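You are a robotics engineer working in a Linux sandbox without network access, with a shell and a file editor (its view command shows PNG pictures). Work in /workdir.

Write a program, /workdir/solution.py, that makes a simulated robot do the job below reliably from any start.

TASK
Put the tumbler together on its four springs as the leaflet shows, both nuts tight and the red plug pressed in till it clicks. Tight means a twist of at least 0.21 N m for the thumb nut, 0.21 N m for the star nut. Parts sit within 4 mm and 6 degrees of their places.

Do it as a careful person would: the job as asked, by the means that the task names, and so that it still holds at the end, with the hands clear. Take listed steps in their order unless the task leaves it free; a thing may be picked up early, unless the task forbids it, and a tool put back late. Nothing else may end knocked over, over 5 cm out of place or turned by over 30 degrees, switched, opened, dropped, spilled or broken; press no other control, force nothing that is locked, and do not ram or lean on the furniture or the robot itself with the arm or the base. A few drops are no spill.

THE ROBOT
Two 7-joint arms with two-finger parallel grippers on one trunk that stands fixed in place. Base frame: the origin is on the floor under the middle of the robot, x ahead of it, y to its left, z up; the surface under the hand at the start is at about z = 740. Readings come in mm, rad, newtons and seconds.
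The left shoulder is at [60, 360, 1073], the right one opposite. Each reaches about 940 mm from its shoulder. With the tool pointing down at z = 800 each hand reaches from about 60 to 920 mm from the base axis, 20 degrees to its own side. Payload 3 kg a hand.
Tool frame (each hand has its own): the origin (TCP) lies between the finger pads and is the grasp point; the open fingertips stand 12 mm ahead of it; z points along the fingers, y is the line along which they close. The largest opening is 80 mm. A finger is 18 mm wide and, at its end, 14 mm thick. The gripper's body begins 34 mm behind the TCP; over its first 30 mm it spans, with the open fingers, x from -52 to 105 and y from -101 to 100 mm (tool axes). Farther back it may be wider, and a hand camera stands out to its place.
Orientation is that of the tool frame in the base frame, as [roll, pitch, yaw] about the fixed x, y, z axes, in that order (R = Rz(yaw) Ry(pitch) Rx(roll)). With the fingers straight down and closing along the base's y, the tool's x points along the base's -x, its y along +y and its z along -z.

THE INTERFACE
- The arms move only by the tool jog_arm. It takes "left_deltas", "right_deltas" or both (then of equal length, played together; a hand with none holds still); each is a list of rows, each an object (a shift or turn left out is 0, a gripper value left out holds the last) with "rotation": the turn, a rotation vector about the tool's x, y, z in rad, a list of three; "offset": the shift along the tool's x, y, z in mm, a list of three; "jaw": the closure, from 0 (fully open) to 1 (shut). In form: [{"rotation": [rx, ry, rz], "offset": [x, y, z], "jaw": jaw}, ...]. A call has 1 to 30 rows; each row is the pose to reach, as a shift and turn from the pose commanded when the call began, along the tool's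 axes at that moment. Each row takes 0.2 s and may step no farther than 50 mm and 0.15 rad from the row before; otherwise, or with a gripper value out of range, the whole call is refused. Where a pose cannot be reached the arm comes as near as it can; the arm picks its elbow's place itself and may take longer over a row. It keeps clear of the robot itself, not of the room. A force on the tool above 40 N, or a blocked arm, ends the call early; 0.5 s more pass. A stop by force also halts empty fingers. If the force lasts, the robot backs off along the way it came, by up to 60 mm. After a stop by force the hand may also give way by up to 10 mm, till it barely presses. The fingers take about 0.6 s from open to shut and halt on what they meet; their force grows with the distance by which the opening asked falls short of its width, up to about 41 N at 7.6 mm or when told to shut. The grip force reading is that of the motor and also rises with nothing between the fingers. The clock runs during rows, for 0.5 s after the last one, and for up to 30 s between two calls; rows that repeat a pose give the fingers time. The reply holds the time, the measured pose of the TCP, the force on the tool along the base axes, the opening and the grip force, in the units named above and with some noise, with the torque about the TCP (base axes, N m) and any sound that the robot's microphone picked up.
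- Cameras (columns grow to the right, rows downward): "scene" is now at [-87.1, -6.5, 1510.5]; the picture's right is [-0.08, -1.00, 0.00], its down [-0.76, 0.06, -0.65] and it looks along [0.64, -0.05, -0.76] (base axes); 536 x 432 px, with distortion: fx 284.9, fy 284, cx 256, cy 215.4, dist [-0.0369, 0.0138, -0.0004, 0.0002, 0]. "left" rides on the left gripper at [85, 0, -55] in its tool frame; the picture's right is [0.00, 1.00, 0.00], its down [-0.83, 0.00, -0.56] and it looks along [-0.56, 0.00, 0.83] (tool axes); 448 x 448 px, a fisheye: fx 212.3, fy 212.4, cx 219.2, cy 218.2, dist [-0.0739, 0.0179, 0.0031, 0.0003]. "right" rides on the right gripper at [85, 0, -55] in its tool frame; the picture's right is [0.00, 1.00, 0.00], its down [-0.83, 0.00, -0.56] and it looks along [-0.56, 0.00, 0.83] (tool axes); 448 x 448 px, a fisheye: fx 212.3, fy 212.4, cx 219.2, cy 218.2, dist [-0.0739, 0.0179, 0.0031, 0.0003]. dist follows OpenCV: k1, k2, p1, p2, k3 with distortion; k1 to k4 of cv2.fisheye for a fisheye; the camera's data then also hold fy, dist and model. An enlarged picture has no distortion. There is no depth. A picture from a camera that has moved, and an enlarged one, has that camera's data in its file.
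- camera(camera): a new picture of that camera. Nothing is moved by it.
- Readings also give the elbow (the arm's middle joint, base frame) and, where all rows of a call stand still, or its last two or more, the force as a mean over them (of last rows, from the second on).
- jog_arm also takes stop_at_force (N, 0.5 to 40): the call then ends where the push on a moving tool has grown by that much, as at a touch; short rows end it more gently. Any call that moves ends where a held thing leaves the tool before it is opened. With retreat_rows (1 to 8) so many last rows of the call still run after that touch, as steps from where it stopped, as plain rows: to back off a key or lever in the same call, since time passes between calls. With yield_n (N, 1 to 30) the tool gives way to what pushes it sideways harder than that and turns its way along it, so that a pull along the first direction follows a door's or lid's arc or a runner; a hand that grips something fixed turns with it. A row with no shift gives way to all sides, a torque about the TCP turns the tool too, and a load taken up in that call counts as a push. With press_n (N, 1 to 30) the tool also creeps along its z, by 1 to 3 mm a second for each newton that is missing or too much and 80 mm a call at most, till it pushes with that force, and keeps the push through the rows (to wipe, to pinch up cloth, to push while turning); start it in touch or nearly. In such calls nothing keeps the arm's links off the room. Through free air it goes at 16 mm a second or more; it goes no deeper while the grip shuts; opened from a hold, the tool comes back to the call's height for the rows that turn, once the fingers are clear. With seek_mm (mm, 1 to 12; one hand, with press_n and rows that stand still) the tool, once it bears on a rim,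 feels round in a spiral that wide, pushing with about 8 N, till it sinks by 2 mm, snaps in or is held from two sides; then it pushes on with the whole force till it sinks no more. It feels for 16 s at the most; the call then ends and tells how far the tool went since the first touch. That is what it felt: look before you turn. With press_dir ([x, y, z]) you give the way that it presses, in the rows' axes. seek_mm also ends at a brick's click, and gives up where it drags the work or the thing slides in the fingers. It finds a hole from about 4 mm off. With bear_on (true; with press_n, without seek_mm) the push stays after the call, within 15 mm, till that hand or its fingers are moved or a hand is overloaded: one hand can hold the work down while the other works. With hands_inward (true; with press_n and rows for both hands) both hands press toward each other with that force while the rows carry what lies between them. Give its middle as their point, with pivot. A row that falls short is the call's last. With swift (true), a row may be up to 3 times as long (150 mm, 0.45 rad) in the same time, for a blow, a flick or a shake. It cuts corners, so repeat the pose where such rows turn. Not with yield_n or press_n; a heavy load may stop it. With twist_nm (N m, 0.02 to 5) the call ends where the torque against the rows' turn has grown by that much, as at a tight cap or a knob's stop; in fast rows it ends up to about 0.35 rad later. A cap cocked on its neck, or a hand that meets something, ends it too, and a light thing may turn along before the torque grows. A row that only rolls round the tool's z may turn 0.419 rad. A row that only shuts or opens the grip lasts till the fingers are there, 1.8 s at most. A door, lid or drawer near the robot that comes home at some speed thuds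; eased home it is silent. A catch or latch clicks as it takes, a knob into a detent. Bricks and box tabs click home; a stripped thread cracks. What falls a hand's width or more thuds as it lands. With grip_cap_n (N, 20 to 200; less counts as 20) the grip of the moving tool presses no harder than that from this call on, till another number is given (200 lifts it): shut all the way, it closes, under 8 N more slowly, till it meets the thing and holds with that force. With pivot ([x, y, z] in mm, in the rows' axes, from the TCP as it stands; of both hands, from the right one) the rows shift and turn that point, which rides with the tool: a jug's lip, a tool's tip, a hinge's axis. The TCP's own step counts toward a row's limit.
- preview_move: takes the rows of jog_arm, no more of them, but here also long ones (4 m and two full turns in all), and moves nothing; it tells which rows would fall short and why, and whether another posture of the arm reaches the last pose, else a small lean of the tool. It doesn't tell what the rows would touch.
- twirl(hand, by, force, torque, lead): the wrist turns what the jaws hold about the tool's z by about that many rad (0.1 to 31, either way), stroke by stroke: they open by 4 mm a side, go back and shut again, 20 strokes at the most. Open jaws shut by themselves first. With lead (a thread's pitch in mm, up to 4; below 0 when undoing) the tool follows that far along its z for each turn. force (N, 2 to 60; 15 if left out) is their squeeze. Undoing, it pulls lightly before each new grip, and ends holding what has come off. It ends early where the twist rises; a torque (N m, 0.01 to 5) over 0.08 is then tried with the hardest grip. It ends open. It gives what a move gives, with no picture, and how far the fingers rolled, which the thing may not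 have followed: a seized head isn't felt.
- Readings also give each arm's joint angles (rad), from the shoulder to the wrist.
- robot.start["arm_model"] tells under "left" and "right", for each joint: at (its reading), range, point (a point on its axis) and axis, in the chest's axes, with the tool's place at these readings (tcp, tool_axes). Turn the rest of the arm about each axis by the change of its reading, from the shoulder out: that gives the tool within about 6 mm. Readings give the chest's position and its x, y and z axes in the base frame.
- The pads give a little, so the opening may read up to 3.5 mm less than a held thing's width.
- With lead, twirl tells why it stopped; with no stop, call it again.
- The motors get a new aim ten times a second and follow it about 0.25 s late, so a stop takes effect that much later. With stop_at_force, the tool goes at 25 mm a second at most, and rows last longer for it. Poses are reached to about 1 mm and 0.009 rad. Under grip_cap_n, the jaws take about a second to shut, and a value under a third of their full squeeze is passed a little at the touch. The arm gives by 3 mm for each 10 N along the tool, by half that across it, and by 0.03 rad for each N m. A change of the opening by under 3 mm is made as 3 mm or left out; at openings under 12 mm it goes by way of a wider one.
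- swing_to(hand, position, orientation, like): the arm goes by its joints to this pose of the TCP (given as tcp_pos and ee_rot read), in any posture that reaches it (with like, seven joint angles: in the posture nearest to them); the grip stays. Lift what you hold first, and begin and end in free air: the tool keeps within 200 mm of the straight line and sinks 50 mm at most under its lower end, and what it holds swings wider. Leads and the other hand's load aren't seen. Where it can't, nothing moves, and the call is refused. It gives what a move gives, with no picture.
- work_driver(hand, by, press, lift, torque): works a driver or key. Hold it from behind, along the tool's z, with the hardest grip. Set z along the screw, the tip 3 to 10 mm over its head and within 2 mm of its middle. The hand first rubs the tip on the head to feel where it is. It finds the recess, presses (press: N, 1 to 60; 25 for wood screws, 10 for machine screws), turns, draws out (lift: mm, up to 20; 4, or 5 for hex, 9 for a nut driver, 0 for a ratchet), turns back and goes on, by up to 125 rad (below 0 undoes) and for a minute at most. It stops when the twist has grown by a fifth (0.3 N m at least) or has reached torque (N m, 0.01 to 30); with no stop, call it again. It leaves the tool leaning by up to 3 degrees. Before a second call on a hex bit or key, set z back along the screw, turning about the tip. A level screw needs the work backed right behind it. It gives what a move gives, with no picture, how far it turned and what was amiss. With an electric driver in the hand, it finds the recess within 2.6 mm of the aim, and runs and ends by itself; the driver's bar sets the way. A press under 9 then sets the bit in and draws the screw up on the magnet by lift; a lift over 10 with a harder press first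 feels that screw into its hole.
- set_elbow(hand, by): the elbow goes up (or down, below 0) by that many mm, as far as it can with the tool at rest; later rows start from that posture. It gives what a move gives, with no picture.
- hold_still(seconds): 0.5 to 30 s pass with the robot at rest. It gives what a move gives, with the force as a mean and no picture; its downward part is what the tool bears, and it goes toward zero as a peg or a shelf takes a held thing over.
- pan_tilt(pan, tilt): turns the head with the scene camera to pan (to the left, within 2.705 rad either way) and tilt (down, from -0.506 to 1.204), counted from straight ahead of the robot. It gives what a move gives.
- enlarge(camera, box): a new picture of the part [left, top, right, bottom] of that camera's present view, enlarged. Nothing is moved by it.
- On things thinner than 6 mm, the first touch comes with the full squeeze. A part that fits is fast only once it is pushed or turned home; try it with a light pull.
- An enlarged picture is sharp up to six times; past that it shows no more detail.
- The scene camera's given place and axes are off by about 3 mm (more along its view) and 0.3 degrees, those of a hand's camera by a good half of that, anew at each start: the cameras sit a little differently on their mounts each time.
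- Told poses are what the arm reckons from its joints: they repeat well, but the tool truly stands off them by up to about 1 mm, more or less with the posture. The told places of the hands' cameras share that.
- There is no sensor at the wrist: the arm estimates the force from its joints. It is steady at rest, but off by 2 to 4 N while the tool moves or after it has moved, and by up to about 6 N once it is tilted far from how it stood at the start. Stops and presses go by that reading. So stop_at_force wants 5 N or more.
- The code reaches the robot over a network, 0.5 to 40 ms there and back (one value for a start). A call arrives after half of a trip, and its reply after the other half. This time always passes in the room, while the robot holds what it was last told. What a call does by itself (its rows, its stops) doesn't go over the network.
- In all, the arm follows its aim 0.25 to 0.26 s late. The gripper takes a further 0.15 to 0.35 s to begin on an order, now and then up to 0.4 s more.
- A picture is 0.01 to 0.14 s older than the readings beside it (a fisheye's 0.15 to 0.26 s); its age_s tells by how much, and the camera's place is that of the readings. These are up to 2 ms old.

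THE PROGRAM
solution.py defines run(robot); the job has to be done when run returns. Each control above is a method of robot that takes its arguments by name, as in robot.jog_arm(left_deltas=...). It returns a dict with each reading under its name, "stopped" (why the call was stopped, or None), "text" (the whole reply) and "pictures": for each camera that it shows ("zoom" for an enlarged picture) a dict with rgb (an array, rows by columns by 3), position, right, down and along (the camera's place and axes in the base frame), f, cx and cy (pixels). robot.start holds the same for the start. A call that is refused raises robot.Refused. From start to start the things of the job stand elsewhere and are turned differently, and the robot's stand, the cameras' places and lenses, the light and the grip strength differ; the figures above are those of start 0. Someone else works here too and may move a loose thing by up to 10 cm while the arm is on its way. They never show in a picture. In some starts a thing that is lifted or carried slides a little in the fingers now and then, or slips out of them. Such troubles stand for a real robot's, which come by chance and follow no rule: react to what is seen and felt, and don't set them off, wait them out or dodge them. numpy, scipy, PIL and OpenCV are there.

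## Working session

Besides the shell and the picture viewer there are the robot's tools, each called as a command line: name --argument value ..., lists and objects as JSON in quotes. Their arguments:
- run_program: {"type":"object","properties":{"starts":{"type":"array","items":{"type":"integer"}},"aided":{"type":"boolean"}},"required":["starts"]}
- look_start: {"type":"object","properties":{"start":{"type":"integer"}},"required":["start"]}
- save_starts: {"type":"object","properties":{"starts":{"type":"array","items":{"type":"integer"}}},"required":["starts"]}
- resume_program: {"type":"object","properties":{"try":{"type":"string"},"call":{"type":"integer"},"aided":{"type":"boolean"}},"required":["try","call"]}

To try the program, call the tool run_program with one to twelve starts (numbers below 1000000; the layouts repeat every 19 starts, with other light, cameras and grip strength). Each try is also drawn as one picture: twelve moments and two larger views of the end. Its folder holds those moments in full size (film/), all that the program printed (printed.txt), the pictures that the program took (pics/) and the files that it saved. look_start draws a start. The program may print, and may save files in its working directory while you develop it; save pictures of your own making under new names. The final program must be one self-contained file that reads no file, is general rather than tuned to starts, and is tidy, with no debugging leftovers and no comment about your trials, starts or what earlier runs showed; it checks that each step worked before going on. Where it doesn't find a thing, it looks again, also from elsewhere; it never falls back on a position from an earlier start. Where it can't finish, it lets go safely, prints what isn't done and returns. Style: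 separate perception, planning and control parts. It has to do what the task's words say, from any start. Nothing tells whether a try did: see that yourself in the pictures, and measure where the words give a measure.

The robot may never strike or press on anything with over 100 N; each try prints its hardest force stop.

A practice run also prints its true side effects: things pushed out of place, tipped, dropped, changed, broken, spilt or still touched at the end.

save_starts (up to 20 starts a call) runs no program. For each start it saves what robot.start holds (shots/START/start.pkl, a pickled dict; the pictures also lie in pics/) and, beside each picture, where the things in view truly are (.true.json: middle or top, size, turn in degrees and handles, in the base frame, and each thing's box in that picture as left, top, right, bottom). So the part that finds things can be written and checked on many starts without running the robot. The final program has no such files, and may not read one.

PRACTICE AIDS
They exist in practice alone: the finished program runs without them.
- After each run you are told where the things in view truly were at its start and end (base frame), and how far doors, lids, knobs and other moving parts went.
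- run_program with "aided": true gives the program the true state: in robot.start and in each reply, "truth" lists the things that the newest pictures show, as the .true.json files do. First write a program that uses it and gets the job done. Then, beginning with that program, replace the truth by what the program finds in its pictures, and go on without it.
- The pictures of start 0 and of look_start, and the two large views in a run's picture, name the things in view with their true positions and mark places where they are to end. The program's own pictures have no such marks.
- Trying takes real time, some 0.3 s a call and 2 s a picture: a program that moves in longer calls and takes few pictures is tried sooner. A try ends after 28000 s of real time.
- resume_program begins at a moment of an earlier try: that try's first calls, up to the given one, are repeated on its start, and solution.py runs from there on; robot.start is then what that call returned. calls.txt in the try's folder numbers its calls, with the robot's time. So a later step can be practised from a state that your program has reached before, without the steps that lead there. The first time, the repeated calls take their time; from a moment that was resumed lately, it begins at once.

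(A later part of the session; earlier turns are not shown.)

```bash
cd /workdir; cat src/b_perception.py
```

```text
# ---------------------------------------------------------------------------------------------
# Perception
# ---------------------------------------------------------------------------------------------

CELL = 2.0
GRID = np.stack(np.meshgrid(np.arange(220, 1060, CELL), np.arange(-660, 660, CELL), indexing="ij"), -1)
LOW, TALLEST = 35.0, 270.0
TINT_SPREAD = np.array([0.25, 0.45, 0.8])
WORST_MISMATCH = 2.2


def cells_of(points):
    index = np.round((points[..., :2] - GRID[0, 0]) / CELL).astype(int)
    return tuple(np.clip(index[..., k], 0, GRID.shape[k] - 1) for k in (0, 1))


def distances_from(centre):
    return np.hypot(GRID[..., 0] - centre[0], GRID[..., 1] - centre[1])


def sample(image, pixels, order=1):
    return ndimage.map_coordinates(image, [pixels[..., 1], pixels[..., 0]], order=order)


@dataclass
class Mount:
    """Where a camera sits in its hand's frame. The rows of axes are right, down and along."""
    origin: np.ndarray
    axes: np.ndarray

    def adjusted(self, change):
        return Mount(self.origin + change[:3], self.axes @ Rotation.from_rotvec(change[3:]).as_matrix().T)


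class View:
    """A picture, with the pose of the hand whose camera took it."""

    def __init__(self, picture, hand, mount):
        self.picture, self.hand, self.mount = picture, hand, mount
        self.origin = place(hand, mount.origin)
        self.axes = mount.axes @ axes_of(hand).T
        self._gradients = {}
        self._tints = None

    def project(self, points):
        lens = self.picture
        x, y, z = np.moveaxis((np.asarray(points, float) - self.origin) @ self.axes.T, -1, 0)
        if lens.get("model") == "fisheye":
            off_axis = np.hypot(x, y) + 1e-9
            angle = np.arctan2(off_axis, z)
            gain = angle * np.polyval([*lens["dist"][::-1], 1], angle ** 2) / off_axis
        else:
            gain = 1 / np.maximum(z, 1e-3)
        return np.stack([lens["f"] * gain * x + lens["cx"], lens.get("fy", lens["f"]) * gain * y + lens["cy"]], -1)

    def scale(self, point):
        """Pixels per mm at this point."""
        return float(np.linalg.norm(self.project(point + self.axes[0]) - self.project(point)))

    def slant(self, point):
        """The angle between the vertical and the line of sight to this point."""
        return float(np.arctan2(apart(self.origin, point), self.origin[2] - point[2]))

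    @property
    def tints(self):
        """Log red/green, green/blue and green: a change of light only shifts these."""
        if self._tints is None:
            logs = np.log(cv2.GaussianBlur(self.picture["rgb"].astype(np.float32), (0, 0), 0.7) + 4)
            self._tints = np.dstack([logs[..., 0] - logs[..., 1], logs[..., 1] - logs[..., 2], logs[..., 1]])
        return self._tints

    def tints_at(self, points):
        """The tints of those of the points that lie in the picture."""
        pixels = np.round(self.project(points)).astype(int).reshape(-1, 2)
        pixels = pixels[((pixels >= 0) & (pixels < self.tints.shape[1::-1])).all(1)]
        return self.tints[pixels[:, 1], pixels[:, 0]]

    def support(self, points, tangents, blur):
        """How plainly, from 0 to 1, the picture has an edge along the tangent at each point."""
        blur = round(max(blur, 0.8), 1)
        if blur not in self._gradients:
            image = self.picture["rgb"].astype(np.float32)
            image = cv2.GaussianBlur(image / image.mean(), (0, 0), blur) * 1.25 * blur
            gx, gy = cv2.Sobel(image, -1, 1, 0, ksize=1), cv2.Sobel(image, -1, 0, 1, ksize=1)
            self._gradients[blur] = (gx * gx - gy * gy).mean(2), 2 * (gx * gy).mean(2)
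        pixels = self.project(points)
        tx, ty = np.moveaxis(self.project(points + 0.01 * tangents) - pixels, -1, 0)
        straight, diagonal = (sample(image, pixels) for image in self._gradients[blur])
        energy = (straight * (ty * ty - tx * tx) - 2 * diagonal * tx * ty) / (tx * tx + ty * ty + 1e-18)
        contrast = np.sqrt(np.maximum(energy, 0))
        return contrast / (contrast + 0.12)


def trace(edges, pose, eye):
    """The points and tangents of a part's edges at this pose, as they show from the eye."""
    axes = axes_of(pose)
    traced = [edge((eye - pose[:3]) @ axes) for edge in edges]
    points, tangents = (np.vstack(arrays) @ axes.T for arrays in zip(*traced))
    return points + pose[:3], tangents


def best_on_grid(views, edges, centre, offsets, blur):
    """The pose, among the centre plus all combinations of offsets, that the views support best."""
    shifts = np.array(list(itertools.product(*offsets[:3])))
    best = centre, -1.0
    for turn in itertools.product(*offsets[3:]):
        pose = centre + np.r_[0, 0, 0, turn]
        scores = np.zeros(len(shifts))
        for view in views:
            points, tangents = trace(edges, pose, view.origin)
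            scores += view.support(points + shifts[:, None], tangents, blur * view.scale(centre[:3])).mean(1)
        if scores.max() / len(views) > best[1]:
            best = pose + np.r_[shifts[scores.argmax()], 0, 0, 0], float(scores.max() / len(views))
    return best


def fit(views, edges, guess, span, coarse=0.8, fine=0.25):
    """Searches within span of the guess for the pose at which the edges show. Gives pose and score.

    coarse and fine are the blur, in mm, of the first search and of the last refinement.
    """
    lever = np.linalg.norm(trace(edges, pose_at(), np.full(3, 200.0))[0], axis=1).mean()
    unit = np.r_[np.ones(3), np.full(3, 1 / lever)]
    counts = np.ceil(span / (1.2 * coarse * unit)).astype(int)
    pose, score = best_on_grid(views, edges, guess,
                               [np.linspace(-s, s, 2 * n + 1) for s, n in zip(span, counts)], coarse)
    for blur, step in ((coarse, coarse / 2), (2 * fine, fine), (fine, fine / 2), (fine, fine / 6)):
        offsets = [np.array([0, -step, step]) * u if s else [0.0] for s, u in zip(span, unit)]
        for _ in range(8):
            previous = pose
            pose, score = best_on_grid(views, edges, pose, offsets, min(blur, coarse))
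            if np.allclose(pose, previous) or (np.abs(pose - guess) > 1.2 * span + 1e-9).any():
                break
    return pose, score


def locate(views, part, guess, reach, coarse=0.8):
    """Finds an upright part at the guess's height. A part that is not round may have any turn."""
    if part.radius > 40:
        guess = fit(views, part.edges[:1], guess, pose_at(reach, reach), max(coarse, reach / 15))[0]
        reach = 3.0
    return fit(views, part.edges, guess, pose_at(reach, reach, yaw=part.period / 2), coarse)


def judge_stance(views, part, guess):
    """Tells how a small part lies: the stance that explains the most edges, with its pose and score."""
    def evidence(choice):
        model, pose, _ = choice
        supports = [view.support(*trace(model.edges, pose, view.origin), 0.3 * view.scale(pose[:3])) for view in views]
        return np.sum(np.concatenate(supports) - 0.2) * (1.0 if model.tilt else 1.15)

    def candidate(model):
        rough = fit(views, model.edges, guess, pose_at(12, 12, yaw=model.period / 2), 1.2, 0.6)[0]
        return model, *fit(views, model.edges, rough, pose_at(6, 6, yaw=min(model.period, 0.15)), 0.5, 0.3)

    return max(map(candidate, STANCES[part]), key=evidence)


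def circle(centre, radius, count=32):
    return ring(radius, 0, count=count)(None)[0] + centre[:3]


def tint_error(view, part, pose, table_tint):
    """How far the colour at this pose is from the part's; up to about 1 for the part itself."""
    seen = view.tints_at(circle(raised(pose, part.face[1]), part.face[0]))
    if len(seen) < 8:
        return np.inf
    return float(np.linalg.norm((np.median(seen, 0) - table_tint - part.tint) / TINT_SPREAD))


def table_tint(view, table):
    """The table's colour: the commonest one in front of the robot."""
    spots = GRID[60:280:3, 180:480:3].reshape(-1, 2)
    seen = view.tints_at(np.c_[spots, np.full(len(spots), table)])
    tint = np.median(seen, 0)
    return np.median(seen[np.abs(seen - tint)[:, :2].max(1) < 0.15], 0)


def bare_table(view, tint):
    """The pixels that show nothing but the table."""
    hue = tint[:2] / np.linalg.norm(tint[:2])
    strength = view.tints[..., :2] @ hue / np.linalg.norm(tint[:2])
    stray = view.tints[..., :2] @ [hue[1], -hue[0]]
    shade = view.tints[..., 2] - tint[2]
    mask = (strength > 0.55) & (strength < 1.6) & (np.abs(stray) < 0.11) & (shade > -1.1) & (shade < 0.4)
    labels, _ = ndimage.label(ndimage.binary_erosion(mask, np.ones((3, 3))))
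    return (np.bincount(labels.ravel()) > 600)[labels] & (labels > 0)


def carve(views, tints, table):
    """The height above the table up to which each cell may be taken: no view sees the table through it."""
    masks = [bare_table(view, tint).astype(np.uint8) for view, tint in zip(views, tints)]
    heights = np.zeros(GRID.shape[:2], np.float32)
    taken = np.ones(GRID.shape[:2], bool)
    for z in np.arange(5, TALLEST, 10):
        points = np.c_[GRID[taken], np.full(taken.sum(), table + z)]
        taken[taken] = ~np.any([sample(mask, view.project(points), 0) for view, mask in zip(views, masks)], 0)
        heights[taken] = z + 10
    return trimmed(heights)


def trimmed(heights):
    """Carving leaves a peak over every wide thing. Those in front are taken down; a leaflet behind leans back."""
    rows, beyond = np.arange(len(heights))[:, None], 2 * len(heights)
    before = CELL * (rows - np.maximum.accumulate(np.where(heights > 0, -beyond, rows), 0))
    behind = CELL * (np.minimum.accumulate(np.where(heights > 0, beyond, rows)[::-1], 0)[::-1] - rows)
    wide, in_front = before + behind > 170, GRID[..., 0] + behind < 780
    peak = 1.5 * CELL * ndimage.distance_transform_edt(heights > 0)
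    slope = np.minimum(1.95 * before, TALLEST)
    return np.select([ndimage.maximum_filter(wide & in_front, 9), wide & (before < 150), wide],
                     [np.minimum(heights, LOW), slope, heights],
                     np.clip(heights - peak, np.minimum(heights, LOW), None)).astype(np.float32)


def footprints(heights):
    """The middle and the radius of every round spot that stands on the table."""
    inside = ndimage.distance_transform_edt(ndimage.binary_fill_holes(heights > 0) & ~wide_gaps(heights)) * CELL
    smooth = ndimage.gaussian_filter(inside, 1.0)
    peaks = (smooth == ndimage.maximum_filter(smooth, 11)) & (inside > 3.5) & (inside < 95)
    return list(zip(GRID[peaks], inside[peaks]))


def wide_gaps(heights):
    labels, _ = ndimage.label(heights == 0)
    return (np.bincount(labels.ravel()) > 150)[labels] & (labels > 0)


def mismatch(views, tints, part, pose, radius, upset):
    """How badly a footprint of this radius suits the part, and the part's pose there.

    An upset part may lie in any way, and is then known by its colour alone.
    """
    size_error = abs(radius - part.radius) / (4 + 0.12 * part.radius)
    if size_error > 2.5:
        return np.inf, pose
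    steepest = sorted(zip(views, tints), key=lambda sight: sight[0].slant(pose))[:3]

    def colour_error(model, at):
        return np.median([tint_error(view, model, at, tint) for view, tint in steepest])

    choices = [(0.7 + 1.6 * colour_error(model, pose), pose) for model in STANCES.get(part, [])[1:] if upset]
    if colour_error(part, pose) < 2.5:
        pose, score = locate([view for view, _ in steepest], part, pose, 4 + 0.1 * part.radius, coarse=1.5)
        choices.append((colour_error(part, pose) + 0.3 * size_error + 4 * (0.6 - score), pose))
    return min(choices, key=lambda choice: choice[0], default=(np.inf, pose))


@dataclass
class Hints:
    """What earlier looks and mishaps tell about where the parts are."""
    fixtures: np.ndarray = field(default_factory=lambda: np.zeros(GRID.shape[:2], bool))   # cells with other things
    barred: np.ndarray = field(default_factory=lambda: np.zeros(GRID.shape[:2], bool))     # cells not to search
    doubted: list = field(default_factory=list)     # things that did not stand a closer look
    upset: set = field(default_factory=set)         # parts that may have fallen over


def share_out(views, tints, spots, wanted, hints):
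    """Shares the footprints out among the wanted (part, height of its foot); None where none suits.

    Fixtures and doubted things are taken only for want of better ones.
    """
    spots = [(centre, radius) for centre, radius in spots if not hints.barred[cells_of(centre)]]
    if not spots:
        return [None] * len(wanted)
    old = [hints.fixtures[cells_of(centre)] for centre, _ in spots]
    suits = {(part, z): [mismatch(views, tints, part, pose_at(*centre, z), radius, part in hints.upset and not known)
                         for (centre, radius), known in zip(spots, old)] for part, z in set(wanted)}
    costs = np.array([[min(cost, WORST_MISMATCH) for cost, _ in suits[kind]] for kind in wanted])
    for unlikely in [np.tile(old, (len(wanted), 1))] + [
            np.outer([part is thing.part.kind for part, _ in wanted], [apart(thing.pose, at) < 15 for at, _ in spots])
            for thing in hints.doubted]:
        costs[unlikely] += 0.7 * (WORST_MISMATCH - costs[unlikely])
    found = [None] * len(wanted)
    for k, spot in zip(*optimize.linear_sum_assignment(costs)):
        if costs[k, spot] < WORST_MISMATCH:
            found[k] = Thing(wanted[k][0], suits[wanted[k]][spot][1])
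    return found


def identify(views, tints, heights, wanted, hints):
    """Finds the wanted parts. One that touches another thing has a footprint only once that thing's is taken away."""
    found = share_out(views, tints, footprints(heights), wanted, hints)
    rest, missing = np.where(hints.fixtures, 0, heights), []
    for k, thing in enumerate(found):
        if thing is None or hints.fixtures[cells_of(thing.pose)]:
            missing.append(k)
        else:
            rest[distances_from(thing.pose) < thing.part.radius + 2 * CELL] = 0
    if missing and hints.upset:
        for k, thing in zip(missing, share_out(views, tints, footprints(rest), [wanted[k] for k in missing], hints)):
            found[k] = thing or found[k]
    return found


def erase(heights, thing):
    """Takes a known part's own trace out of the carved heights."""
    distance = distances_from(thing.pose)
    labels, _ = ndimage.label(heights > 0)
    own = np.isin(labels, labels[distance < thing.part.radius]) & (labels > 0)
    alone = own.any() and distance[own].max() < thing.part.radius + 35
    heights[own if alone else distance < thing.part.radius + 8] = 0


def filler_side(views, tints, base):
    """The base's yaw, counted toward the side on which the lid's filler hole belongs.

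    The pegs leave four choices, and the label on the wall tells them apart.
    """
    yellowness = []
    for yaw in base[5] + np.arange(4) * np.pi / 2:
        seen = []
        for view, tint in zip(views, tints):
            for angle in yaw + LABEL_TURN + np.linspace(-0.4, 0.4, 9):
                point = np.r_[base[:2] + BASE.radius * heading(angle), base[2] + LABEL_Z]
                sight = (view.origin - point) / np.linalg.norm(view.origin - point)
                if sight[:2] @ heading(angle) > 0.15:
                    seen += [colour[1] - tint[1] for colour in view.tints_at(point)]
        yellowness.append(np.percentile(seen, 75) if seen else 0.1)
    return nearest_angle(base[5] + np.argmin(yellowness) * np.pi / 2, 0.0)


def sight_pegs(view, base):
    """Each peg that the view shows, as its place on the base, its pixel and the pixels per mm there."""
    near = fit([view], BASE.edges[1:], base, pose_at(8, 8, yaw=0.06))[0]
    near = fit([view], BASE.edges[1:], near, pose_at(2, 2, 4, yaw=0.01))[0]
    pegs = [fit([view], PEG.edges, compose(near, pose_at(*at)), pose_at(0.8, 0.8), 0.5) for at in PEGS]
    return [(at, view.project(raised(peg, PEG_TOP)[:3]), view.scale(peg[:3]))
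            for at, (peg, score) in zip(PEGS, pegs) if score > 0.3]


def calibrate(views, base):
    """The camera's true mount and the base's pose, from views of the pegs at several turns of the hand.

    The pegs in one view share the arm's error, which is larger than that of each sighting.
    """
    sightings = [(view, pegs) for view in views for pegs in [sight_pegs(view, base)] if len(pegs) > 1]
    if len(sightings) < 0.7 * len(views):
        return None

    def solved(change):
        return views[0].mount.adjusted(change[:6]), base + pose_at(*change[6:8], yaw=change[8])

    def errors(change):
        (mount, pose), weighted = solved(change), [change[:3] / 1.8, change[3:6] / 0.003]
        for view, pegs in sightings:
            view = View(view.picture, view.hand, mount)
            misses = np.array([(view.project(place(pose, [*at, PEG_TOP])) - pixel) / scale
                               for at, pixel, scale in pegs])
            weighted += [misses.mean(0) / 0.5, np.ravel(misses - misses.mean(0)) / 0.15]
        return np.concatenate(weighted)

    best = optimize.least_squares(errors, np.zeros(9), loss="soft_l1", f_scale=2, x_scale="jac")
    return solved(best.x) if best.cost < len(best.fun) else None
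```

```bash
cd /workdir; cat src/c_planning.py src/d_control.py
```

```text
# ---------------------------------------------------------------------------------------------
# Planning
# ---------------------------------------------------------------------------------------------

UP = np.array([0.0, 0.0, 1.0])
SIDES = {"left": 1, "right": -1}
SHOULDERS = {side: np.array([60.0, 360.0 * sign, 1073.0]) for side, sign in SIDES.items()}
FULL_STRETCH = 714.0             # from the shoulder to the middle of the wrist
WRIST_RANGE = (-3.648, 2.077)    # of the last joint
WIDEST_OPENING = 80.0
SWIVEL = 0.2                     # how far the elbow may be from the top of its circle in tight places
MARGINS = (0, 2, 4, 8, 14, 24)
YAWS = np.radians(np.arange(-300, 300, 5.0))
# Ways to take a part: the hand's roll and pitch, and how far the TCP stands ahead of, beside and above its
# usual place. Where it stands beside, the jaws open wider and one of them sweeps the part in.
UPRIGHT = ((0.0, 0.0, 0.0, 0.0, 0.0),)
PITCHES = np.radians([0, -8, 8, -16, 16, -22, 24, -28, 32, 40])
LEANING = tuple(itertools.product(np.radians([0, -5, 5]), PITCHES, (0.0, -5.0, 5.0), (0.0,), (0.0,)))
SWEEPING = tuple(itertools.product((0.0,), PITCHES, (0.0, -5.0, 5.0), (-12.0, 12.0, -22.0, 22.0), (0.0,)))
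BY_THE_TOP = tuple(way[:4] + (7.0,) for way in LEANING)
STEEPEST = np.radians([-28, 48])     # the pitches at which the hand can still work on the table
RIGHTING = tuple((0.0, pitch, 0.0, 0.0, 0.0) for pitch in np.linspace(*STEEPEST, 20))
TOPPLE = np.radians(19)              # a part that is put down with less lean settles on its foot


def wrist_of(side, poses):
    up = axes_of(poses)[..., 2]
    flange = poses[..., :3] + 207 * up
    return flange + 88 * unit(square_to(up, SHOULDERS[side] - flange))


def stretch(side, poses):
    return np.linalg.norm(wrist_of(side, poses) - SHOULDERS[side], axis=-1)


def bearing(side, poses):
    return np.arctan2(poses[..., 1] - SHOULDERS[side][1], poses[..., 0] - SHOULDERS[side][0])


def yaw_with(side, pose, wrist_angle):
    """The hand's yaw at this place and angle of the last joint."""
    return bearing(side, pose) + SIDES[side] * wrist_angle


def wrist_allows(side, poses):
    angle = SIDES[side] * (poses[..., 5] - bearing(side, poses))
    slack = 0.2 + np.abs(poses[..., 3:5]).sum(-1)
    return (angle > WRIST_RANGE[0] + slack) & (angle < WRIST_RANGE[1] - slack)


def elbow_up(side, pose, joints):
    """Roughly the joint angles that hold the hand at this pose with the whole arm in one upright plane."""
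    toward = bearing(side, pose)
    return [-SIDES[side] * toward, joints[1] * np.cos(joints[2]), 0.0, joints[3], 0.0, abs(joints[5]),
            SIDES[side] * (pose[5] - toward)]


def within_reach(side, pose):
    """The pose, drawn toward the shoulder as far as the arm's length demands."""
    pose = pose.copy()
    for _ in range(3):
        pose[:2] -= max(0.0, stretch(side, pose) - FULL_STRETCH) * heading(bearing(side, pose))
    return pose


def box_shell(low, high, step=9.0):
    """Points on the sides and the bottom of a box."""
    points = np.array(list(itertools.product(*(np.linspace(a, b, int(np.ceil((b - a) / step)) + 1)
                                               for a, b in zip(low, high)))))
    return points[np.isclose(points, low).any(1) | np.isclose(points, high)[:, :2].any(1)]


HAND_BODY = np.vstack([box_shell((-21, -101, 34), (21, 101, 60)), box_shell((-26, -101, 60), (26, 101, 105)),
                       box_shell((28, -19, 43), (52, 19, 80)), box_shell((-35, 20, 105), (35, 92, 150)),
                       box_shell((-100, -14, 48), (-72, 14, 83)), box_shell((-111, -14, 60), (-26, 14, 72)),
                       *(ring(46, z, count=28)(None)[0] for z in range(105, 240, 12))])


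def hand_points(opening, load=None):
    """The hand's hull in its own frame, with that of the part that it holds."""
    inner = opening / 2
    finger = np.vstack([box_shell((-9, inner, -12), (9, inner + 14, 5), 5),
                        box_shell((-11, inner, 5), (11, inner + 24, 34), 6)])
    hull = [HAND_BODY, finger, finger * [1, -1, 1]]
    if load is not None:
        hull += [place(load.pose, circle(pose_at(), share * load.part.radius)) for share in (0.1, 0.55, 1.0)]
    return np.vstack(hull)


def forearm_shell():
    """The wrist and forearm, which bulges inward, as points toward the elbow, along the sixth axis and down."""
    rim = np.array([38, 53, 60])
    along, across = np.array(list(itertools.product([*-rim, *range(-19, 240, 19)],
                                                    [*-rim, *range(-19, 100, 18), *(70 + rim)]))).T
    depths = 60 ** 2 - np.minimum(along, 0) ** 2 - (across - np.clip(across, 0, 70)) ** 2
    return np.c_[along, across, np.sqrt(np.maximum(depths, 0))][depths > -1500]


FOREARM = forearm_shell()


def forearm_line(side, wrist, swivel):
    """The forearm's direction toward the elbow, with the elbow swung by swivel from the top of its circle."""
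    home, length = unit(SHOULDERS[side] - wrist), np.linalg.norm(SHOULDERS[side] - wrist, axis=-1, keepdims=True)
    rise = unit(square_to(home, UP))
    slope = np.arccos(np.minimum((393 ** 2 + length ** 2 - 327 ** 2) / (2 * 393 * length), 1)) + 0.21
    return home * np.cos(slope) + (rise * np.cos(swivel) + np.cross(home, rise) * np.sin(swivel)) * np.sin(slope)


def wrist_bend(side, poses):
    """How far the hand is bent against the forearm. Below 0 the wrist has to flip over."""
    wrist = wrist_of(side, poses)
    outward = unit(square_to(forearm_line(side, wrist, 0.0), wrist - SHOULDERS[side]))
    return np.sum(axes_of(poses)[..., 2] * outward, -1)


def forearm_points(side, poses, swivel):
    up = axes_of(poses)[..., 2]
    wrist = wrist_of(side, poses)
    for _ in range(2):
        along = forearm_line(side, wrist, swivel)
        back = unit(square_to(up, along))
        back *= np.sign(np.sum(back * (SHOULDERS[side] - wrist), -1, keepdims=True))
        wrist = poses[:, :3] + 207 * up + 88 * back
    across = SIDES[side] * np.cross(up, back)
    down = unit(np.cross(along, across))
    return wrist[:, None] + FOREARM @ np.stack([along, across, down * -np.sign(down[:, 2:])], 1)


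def swivel_of(side, pose, elbow):
    home = unit(SHOULDERS[side] - wrist_of(side, pose))
    rise, out = unit(square_to(home, UP)), elbow - SHOULDERS[side]
    return float(np.arctan2(out @ np.cross(home, rise), out @ rise))


class Relief:
    """The tops of everything that a hand must stay clear of."""

    def __init__(self, table, clutter, things):
        self.table = table
        clutter = ndimage.minimum_filter(clutter, 3)     # carving makes everything a cell too wide
        self.tops = np.where(clutter > 0, table + clutter, 0).astype(np.float32)
        for thing in things:
            distance = distances_from(thing.pose)
            for radius, top in thing.part.bulk:
                np.maximum(self.tops, thing.pose[2] + top, out=self.tops, where=distance <= radius + CELL / 2)
        self.grown = {margin: min(margin, 16) + cv2.dilate(
            self.tops, cv2.getStructuringElement(cv2.MORPH_ELLIPSE, (int(2 * margin / CELL) + 1,) * 2))
            for margin in MARGINS}

    def headroom(self, points, margin):
        return (points[..., 2] - self.grown[margin][cells_of(points)]).min(-1)

    def arm_room(self, side, poses, margin, swivels=(-SWIVEL, SWIVEL)):
        return np.min([self.headroom(forearm_points(side, poses, swivel), margin) for swivel in swivels], 0)

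    def lift_needed(self, side, poses, hull):
        """How far each pose has to be raised for the hand and the arm to be well clear."""
        points = hull @ np.swapaxes(axes_of(poses), 1, 2) + poses[:, None, :3]
        room = np.minimum(self.headroom(points, MARGINS[-1]), self.arm_room(side, poses, MARGINS[-1]))
        return np.maximum(0, -np.minimum(room, points[..., 2].min(-1) - self.table - 20))

    def tightness(self, side, poses, hull):
        """From 1 for a pose with room to spare to infinity for one that collides, there or on the way down."""
        points = hull @ np.swapaxes(axes_of(poses), 1, 2) + poses[:, None, :3]
        free = (points[:, :len(HAND_BODY), 2].min(-1) > self.table + 6) & (self.headroom(points, 0) >= 0)
        free[free] = self.arm_room(side, poses[free], 8) >= 0
        tightness = np.full(len(poses), np.inf)
        for margin in MARGINS[:-1]:
            free[free] = self.headroom(points[free], margin) >= 0
            tightness[free] = 15 / (margin + 1)
        return tightness


class World:
    """What is known of the table: the loose parts, the tumbler so far and the height of all else."""

    def __init__(self, table):
        self.table = table
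        self.clutter = np.full(GRID.shape[:2], TALLEST, np.float32)
        self.hints = Hints()
        self.loose = []
        self.base = None
        self.done = 0            # the number of steps

    def on_base(self, thing):
        return Thing(thing.part, compose(self.base, thing.pose))

    def cover(self):
        """The uppermost of the wide parts, in the base's frame."""
        return [thing for thing in (Thing(BASE, pose_at()), *STEPS[:self.done]) if thing.part.radius > 40][-1]

    def relief(self, without=(), stage=0):
        """The table as it is, or as it will be after more steps."""
        stage = max(stage, self.done)
        things = [thing for thing in self.loose if thing not in without and TURN_OF[thing.part.kind] >= stage]
        if self.base is not None:
            pegs = [Thing(PEG, pose_at(*at)) for at in PEGS]
            things += [self.on_base(thing) for thing in [Thing(BASE, pose_at()), *pegs, *STEPS[:stage]]]
        return Relief(self.table, self.clutter, things)


def opening_for(part):
    return part.grip_width + (14 if part.grip_width > 10 else 20)


def cruise_height(relief, side, start, goal, hull):
    """The lowest height at which the hand can go straight from above the start to above the goal."""
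    z = max(start[2], goal[2])
    count = 2 + int(max(apart(start, goal) / 15, np.abs(goal - start)[3:].max() / 0.12))
    return z + relief.lift_needed(side, np.linspace(at_height(start, z), at_height(goal, z), count), hull).max()


def plan_view(relief, side, now, target, distance, hull, mount, laden):
    """A pose from which the hand's camera looks down on the target, as steeply as can be.

    A laden hand keeps to the near side, rather than carry its load across the work.
    """
    poses, costs = [], []
    for short in (0, 30, 70, 120):
        eye = target[:3] + np.r_[-short * heading(bearing(side, target)), distance]
        poses += [np.r_[eye - place(pose_at(yaw=yaw), mount.origin), 0, 0, yaw] for yaw in YAWS[::2]]
        costs += [short / 8] * len(YAWS[::2])
    poses = np.array(poses)
    lifts = relief.lift_needed(side, poses, hull)
    poses[:, 2] += lifts
    costs += lifts / 25 + 0.4 * np.abs(poses[:, 5] - now[5]) + np.maximum(0, stretch(side, poses) - 680) / 25
    costs += laden * np.linalg.norm((poses - now)[:, :2], axis=1) / 80
    costs[~wrist_allows(side, poses) | (stretch(side, poses) > FULL_STRETCH - 4)] = np.inf
    if np.isinf(costs.min()):
        raise Failure(f"the {side} hand cannot get a view of a part")
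    return poses[costs.argmin()]


def plan_side_views(relief, side, now, target, hull):
    """Two poses above the target, a quarter turn apart, from which the camera sees it aslant."""
    poses = np.array([within_reach(side, pose_at(*target[:2], target[2] + 90, yaw=yaw)) for yaw in YAWS[::2]])
    poses[:, 2] += relief.lift_needed(side, poses, hull)
    costs = np.where(wrist_allows(side, poses), poses[:, 2] / 25 + 0.4 * np.abs(poses[:, 5] - now[5]), np.inf)
    first = np.argmin(costs[:-9] + costs[9:])
    return poses[[first, first + 9]]


@dataclass
class Grasp:
    cost: float = np.inf
    side: str = None
    pose: np.ndarray = None
    opening: float = 0.0
    thing: Thing = None      # as the hand treats it


def treatments(thing):
    """A part that lies aslant is taken across its axis; one that lies flat also by its ends, or as if reversed."""
    if not thing.part.aslant:
        return [thing]
    kind = thing.part.kind
    across = replace(thing.part, grip_width=kind.grip_width, endwise=False)
    choices = [Thing(across, thing.pose + pose_at(yaw=turn)) for turn in np.arange(0, 6, across.period)]
    if np.isclose(across.tilt, np.pi / 2):
        shift = kind.height / 2 + across.upright.pose[0]
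        choices.append(Thing(replace(across, grip_width=kind.height, endwise=True,
                                     upright=Thing(kind, across.upright.pose - pose_at(x=shift))),
                             compose(thing.pose, pose_at(x=shift))))
    return choices


def fingertip_depth(part, roll, pitch):
    return 12 * np.cos(pitch) + 9 * abs(np.sin(pitch)) + (opening_for(part) / 2 + 10) * abs(np.sin(roll)) + 1.2


def grasp_poses(thing, way):
    """The poses of the hand, one for every yaw, that take the thing in this way; none if a finger would miss."""
    part, (roll, pitch, ahead, aside, above), centre, yaws = thing.part, way, thing.pose[:2], YAWS
    z = max(part.grip_z + above, fingertip_depth(part, roll, pitch))
    bite = z - 12 / np.cos(pitch) + ahead * np.tan(pitch) + part.grip_width / 2 * abs(np.sin(roll))
    if part.aslant:
        centre = centre + (0 if part.endwise else 4 * np.sin(part.tilt)) * heading(thing.pose[5])
        yaws = (thing.pose[5] + np.pi * (np.arange(-3, 3) + part.endwise / 2) + [[0], [-0.2], [0.2]]).ravel()
    return np.array([pose_at(*(centre + ahead * heading(yaw) + (aside + rim) * heading(yaw + np.pi / 2)),
                             thing.pose[2] + z, roll, pitch, yaw)
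                     for yaw in yaws if bite < part.wall - 2.5
                     for rim in {part.grip_aside, -part.grip_aside}]).reshape(-1, 6)


def righting_pitch(part, pitch, turn):
    """The pitch at which the hand stands a part up that it took with this pitch and turn, and the lean that is left."""
    needed = pitch - part.tilt * np.sign(np.cos(turn))
    return np.clip(needed, *STEEPEST), np.abs(needed - np.clip(needed, *STEEPEST))


def stood_up(load, hand):
    """A load that was taken lying aslant, as the upright part that is put down; unchanged if it would fall back."""
    part, turn = load.part.kind, np.pi * np.round(load.pose[5] / np.pi)
    pitch, lean = righting_pitch(load.part, hand[4], turn)
    if lean > TOPPLE or load.part.endwise:
        return load
    foot, table = place(load.pose, load.part.upright.pose[:3]), pose_at(pitch=-pitch)
    up = axes_of(table)[:, 2]
    table[:3] = foot - up * max(part.profile[0][0] * np.sin(lean), fingertip_depth(part, 0.0, pitch) + foot @ up)
    return Thing(part, table)


def detour(thing, way, poses):
    """The cost of grasps that do not right a fallen part, so that it has to be taken once more."""
    part, turn = thing.part, poses[:, 5] - thing.pose[5]
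    if not part.aslant:
        return 4.0 if part.tilt and any(way) else 0.0
    lean = righting_pitch(part, way[1], turn)[1]
    return np.where((lean > TOPPLE) | part.endwise, 8, 4 * lean - 2 * abs(way[1])) + 4 * np.abs(np.sin(2 * turn))


def plan_grasp(relief, loose, ways, yaws, goal=None):
    """The best grasp with one of the hands; yaws tells for each of these how it is turned now.

    With a goal, the wrist must also be able to turn the part to it.
    """
    best = Grasp()
    for thing, way, side in itertools.product(treatments(loose), ways, yaws):
        opening = min(opening_for(thing.part) + 2 * abs(way[3]), WIDEST_OPENING)
        poses = grasp_poses(thing, way)
        if not len(poses):
            continue
        length = stretch(side, poses)
        costs = (np.abs(way) @ [12, 2, 0.2, 0.1, 0.3] + length / 300 + np.maximum(0, length - 690) / 10
                 + 0.1 * np.abs(poses[:, 5] - yaws[side]) + 30 * np.maximum(0, -wrist_bend(side, poses))
                 + detour(thing, way, poses))
        usable = wrist_allows(side, poses) & (length < FULL_STRETCH) & (costs + 1 < best.cost)
        if goal is not None:
            landings = poses + (goal - thing.pose)
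            landings[:, 5] = nearest_angle(landings[:, 5], yaw_with(side, goal, np.mean(WRIST_RANGE)))
            usable &= wrist_allows(side, landings - pose_at(yaw=0.1)) & wrist_allows(side, landings + pose_at(yaw=0.1))
        if usable.any() and opening / 2 - abs(way[3]) > thing.part.grip_width / 2 + 2.5:
            costs = costs[usable] + relief.tightness(side, poses[usable], hand_points(opening))
            if costs.min() < best.cost:
                best = Grasp(costs.min(), side, poses[usable][costs.argmin()], opening, thing)
    return best


def ways_for(part):
    """A sweeping finger would topple a tall part."""
    if part.aslant:
        return RIGHTING + LEANING
    return LEANING + (SWEEPING if part.height < 20 else BY_THE_TOP if part is SPRING else ())


def hand_poses(load, target):
    """The poses of the hand that bring its load to the target, in all the turns that fit there."""
    period = load.part.period if load.part is LID else np.pi / 2 if load.part is PLATE else np.radians(10)
    turns = period * np.arange(-np.ceil(9 / period), np.ceil(9 / period) + 1)
    return np.array([compose(target + pose_at(yaw=turn), invert(load.pose)) for turn in turns])


def plan_mounting(side, now, load, target, across=None):
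    """The hand's pose with its load at the target. With across, the jaws close across that direction."""
    poses = hand_poses(load, target)
    costs = 0.3 * np.abs(poses[:, 5] - now[5]) + np.maximum(0, stretch(side, poses) - 620) / 30
    if across is not None:
        costs += 10 * np.abs(np.sin(poses[:, 5] - across))
    costs[~wrist_allows(side, poses) | (stretch(side, poses) > FULL_STRETCH)] = np.inf
    if np.isinf(costs.min()):
        raise Mishap(f"the {side} hand cannot turn the {load.part.name} to its place")
    return poses[costs.argmin()]


def plan_parking(world, side, now, load, fitters):
    """The hand's pose for putting its load on a free spot, where one of the fitters can take it as it should."""
    part = load.part
    relief, later = world.relief(), world.relief(stage=TURN_OF[part.kind])
    room = CELL * ndimage.distance_transform_edt(relief.tops == 0)[::10, ::10]
    spots = GRID[::10, ::10][(room > part.radius + 35) & (GRID[::10, ::10, 0] > 360)]
    hull, ways = hand_points(opening_for(part), load), RIGHTING if part.aslant else UPRIGHT
    for spot in sorted(spots, key=lambda spot: apart(spot, now) + 0.5 * apart(spot, world.base)):
        target = pose_at(*spot, world.table)
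        takers = {fitter: 0.0 for fitter in fitters if stretch(fitter, raised(target, 20)) < 670}
        if not takers or apart(spot, world.base) < 150 + part.radius:
            continue
        poses = hand_poses(load, target)
        poses = poses[wrist_allows(side, poses) & (stretch(side, poses) < 690) & (wrist_bend(side, poses) > 0)]
        poses = sorted(poses[relief.tightness(side, poses, hull) < 2], key=lambda pose: abs(pose[5] - now[5]))
        for pose in poses[::3] if part.aslant else poses[:1]:
            if plan_grasp(later, Thing(part, compose(pose, load.pose)), ways, takers).cost < 4.5:
                return pose
    return None


# ---------------------------------------------------------------------------------------------
# Control
# ---------------------------------------------------------------------------------------------

TOOL_AXES = np.diag([-1.0, 1.0, -1.0])    # of the robot's tool frame, in the hand's frame
HOVER = 100.0                             # above a grasp
EMPTY_GAP = 0.6                           # the jaws read less when they are shut on nothing
SWING_HEIGHT = 350.0                      # above the table, for moves that do not keep to a straight line


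def extent(change):
    """The size of a change of pose, with turns counted at the edge of the hand."""
    return np.abs(change * [1, 1, 1, 120, 120, 120]).max()


def eased(demand):
    """Shares of a move, one a row, that start and end softly; demand is its length in full rows."""
    for count in itertools.count(1):
        speeds = np.minimum(np.minimum(np.arange(count), np.arange(count)[::-1]) + 1, 3)
        if speeds.max() / speeds.sum() * demand <= 1:
            return np.cumsum(speeds) / speeds.sum()


class Arm:
    """One arm, with its gripper and its camera."""

    def __init__(self, robot, side):
        self.robot, self.side, self.readings = robot, side, robot.start
        self.aim = self.pose
        self.lens = robot.start["pictures"][side]
        axes = axes_of(self.aim)
        self.mount = Mount((np.array(self.lens["position"]) - self.aim[:3]) @ axes,
                           np.array([self.lens[name] for name in ("right", "down", "along")]) @ axes)
        self.table_tint = None
        self.inspected = None    # the loose part that it last looked down on, and from where
        self.load = None         # the part in the jaws, with its pose in the hand's frame
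        self.taken_at = None     # the hand's pose when it took its load

    def read(self, name):
        return np.array(self.readings[f"{self.side}_{name}"], float)

    @property
    def pose(self):
        axes = Rotation.from_euler("xyz", self.read("ee_rot")).as_matrix() @ TOOL_AXES
        pose = np.r_[self.read("tcp_pos"), Rotation.from_matrix(axes).as_euler("xyz")]
        pose[5] = nearest_angle(pose[5], yaw_with(self.side, pose, self.read("joint angles")[6]))
        return pose

    @property
    def gap(self):
        return float(self.read("finger_gap"))

    def holds(self, part):
        """The pads give, so the gap may be well under the part's width."""
        return max(part.grip_width - 4.5, EMPTY_GAP) < self.gap < part.grip_width + 2.5

    @property
    def hull(self):
        return hand_points(self.gap, self.load)

    def jog(self, rows, **options):
        self.readings = self.robot.jog_arm(**{f"{self.side}_deltas": rows}, **options)

    def follow(self, path, **options):
        """Goes through the poses, one a row. Tells whether it was stopped."""
        axes = axes_of(self.aim) @ TOOL_AXES
        self.jog([{"offset": ((pose - self.aim)[:3] @ axes).tolist(),
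                   "rotation": Rotation.from_matrix(axes.T @ axes_of(pose) @ TOOL_AXES).as_rotvec().tolist()}
                  for pose in path], **options)
        stopped = bool(self.readings["stopped"])
        self.aim = path[-1]
        if stopped or "out of reach" in self.readings["text"]:
            self.resume()
        if self.load is not None and ("left the tool" in str(self.readings["stopped"]) or self.gap < EMPTY_GAP):
            lost, self.load = self.load, None
            raise Mishap(f"the {lost.part.name} slipped out of the fingers", lost.part.kind)
        return stopped

    def resume(self):
        """After a move that the robot ended by itself, the aim is the measured pose where they truly differ."""
        self.aim = np.where(np.abs(self.pose - self.aim) < [1.2, 1.2, 0, 0.012, 0.012, 0.012], self.aim, self.pose)

    def move(self, goal, step=45.0, **options):
        """Goes straight to the goal by at most step a row. Tells whether it was stopped."""
        def demand(end):
            return max(np.linalg.norm((end - self.aim)[:3]) / step, np.linalg.norm((end - self.aim)[3:]) / 0.13)

        calls = int(np.ceil(max(demand(goal) / 27, np.linalg.norm((goal - self.aim)[3:]) / 2.9, 1)))
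        for end in np.linspace(self.aim, goal, 1 + calls)[1:]:
            path = [within_reach(self.side, self.aim + share * (end - self.aim)) for share in eased(demand(end))]
            if self.follow(path[:30], **options):
                return True
        return False

    def go(self, goal):
        """Moves through free air and checks that it arrived."""
        if extent(goal - self.aim) < 0.2:
            return
        for limit in (1.5, 1.5, 5.0):
            if self.move(goal, 45.0 if self.load is None else 35.0):
                raise Mishap(f"the {self.side} hand met something: {self.readings['stopped']}")
            miss = self.pose - self.aim
            if extent(miss) < limit and extent(within_reach(self.side, goal) - self.aim) < 1:
                return
            self.aim = self.aim + 0.7 * miss
        raise Mishap(f"the {self.side} hand cannot get where it should")

    def travel(self, relief, goal):
        """Goes up, across and down to the goal, with room for the forearm to sink on to the work below it."""
        if abs(self.read("joint angles")[2]) > (0.9 if self.load is None else 2.0):
            self.straighten(relief.table)
        z = cruise_height(relief, self.side, self.aim, goal, self.hull)
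        self.go(at_height(self.aim, z))
        self.go(at_height(goal, z))
        swivel = swivel_of(self.side, self.pose, self.read("elbow"))
        if abs(swivel) > SWIVEL and relief.arm_room(self.side, raised(goal, -HOVER)[None], 14, [swivel]) < 0:
            self.straighten(relief.table)
        self.go(goal)

    def straighten(self, table):
        """Brings the elbow back on top. Left alone it drifts round till the shoulder is at its stop."""
        self.move(at_height(self.aim, max(self.aim[2], table + SWING_HEIGHT)))
        self.swing(self.aim, elbow_up(self.side, self.aim, self.read("joint angles")))

    def swing(self, goal, like):
        turn = Rotation.from_matrix(axes_of(goal) @ TOOL_AXES).as_euler("xyz")
        try:
            self.readings = self.robot.swing_to(hand=self.side, position=goal[:3].tolist(), orientation=turn.tolist(),
                                                like=like)
            self.aim = goal
        except self.robot.Refused:
            self.readings = self.robot.set_elbow(hand=self.side, by=200)
        self.resume()

    def settle(self, goal):
        """Comes down to the goal, always the same way, till the load or TCP stands right above its place.

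        Tells whether the way was free.
        """
        point = np.zeros(3) if self.load is None else self.load.pose[:3]
        aim = goal.copy()
        for _ in range(3):
            self.go(aim + pose_at(-2, -2, 10))
            stopped = self.follow([aim + pose_at(-1, -1, 5), aim, aim])
            if stopped or self.pose[2] > aim[2] + 3.5:
                self.move(raised(self.pose, 3))
                return False
            miss = (place(self.pose, point) - place(goal, point))[:2]
            if np.linalg.norm(miss) < 0.4:
                break
            aim = aim - 0.6 * pose_at(*miss)
        return True

    def lower(self, z, step=2.5, force=6.0):
        """Feels its way down to z and gives the height reached. A second try sorts out a false touch."""
        goal = at_height(self.aim, z)
        for _ in range(3):
            before = self.pose[2]
            if not self.move(goal, step, stop_at_force=force) or self.pose[2] < z + 2.5 or before - self.pose[2] < 1:
                break
        return self.pose[2]

    def open(self, gap):
        self.load = None
        self.jog([{"jaw": float(np.clip(1 - gap / WIDEST_OPENING, 0, 1))}])

    def squeeze(self, force):
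        self.jog([{"jaw": 1.0}], grip_cap_n=force)

    def twirl(self, by, torque):
        """Turns the nut between the jaws. Gives the turn and whether the twist ended it."""
        self.readings = self.robot.twirl(hand=self.side, by=by, force=15, torque=torque)
        self.resume()
        return abs(self.readings.get("fingers rolled", 0.0)), bool(self.readings["stopped"])

    def rest(self):
        self.readings = self.robot.hold_still(seconds=0.5)

    def look_round(self):
        self.rest()
        return View(self.robot.camera(camera=self.side)["pictures"][self.side], self.pose, self.mount)

    def look_at(self, centre, radius):
        """An enlarged view of what lies within the radius of this point."""
        self.rest()
        whole = View(self.lens, self.pose, self.mount)
        middle = np.array([self.lens["cx"], self.lens["cy"]])
        pixel = whole.project(centre[:3])
        half = np.clip(radius * whole.scale(centre[:3]), 38, 125)
        while np.linalg.norm(np.abs(pixel - middle) + half) > 205:
            pixel = middle + 0.95 * (pixel - middle)
        box = np.round(np.r_[pixel - half, pixel + half]).astype(int).tolist()
        return View(self.robot.enlarge(camera=self.side, box=box)["pictures"]["zoom"], self.pose, self.mount)
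```

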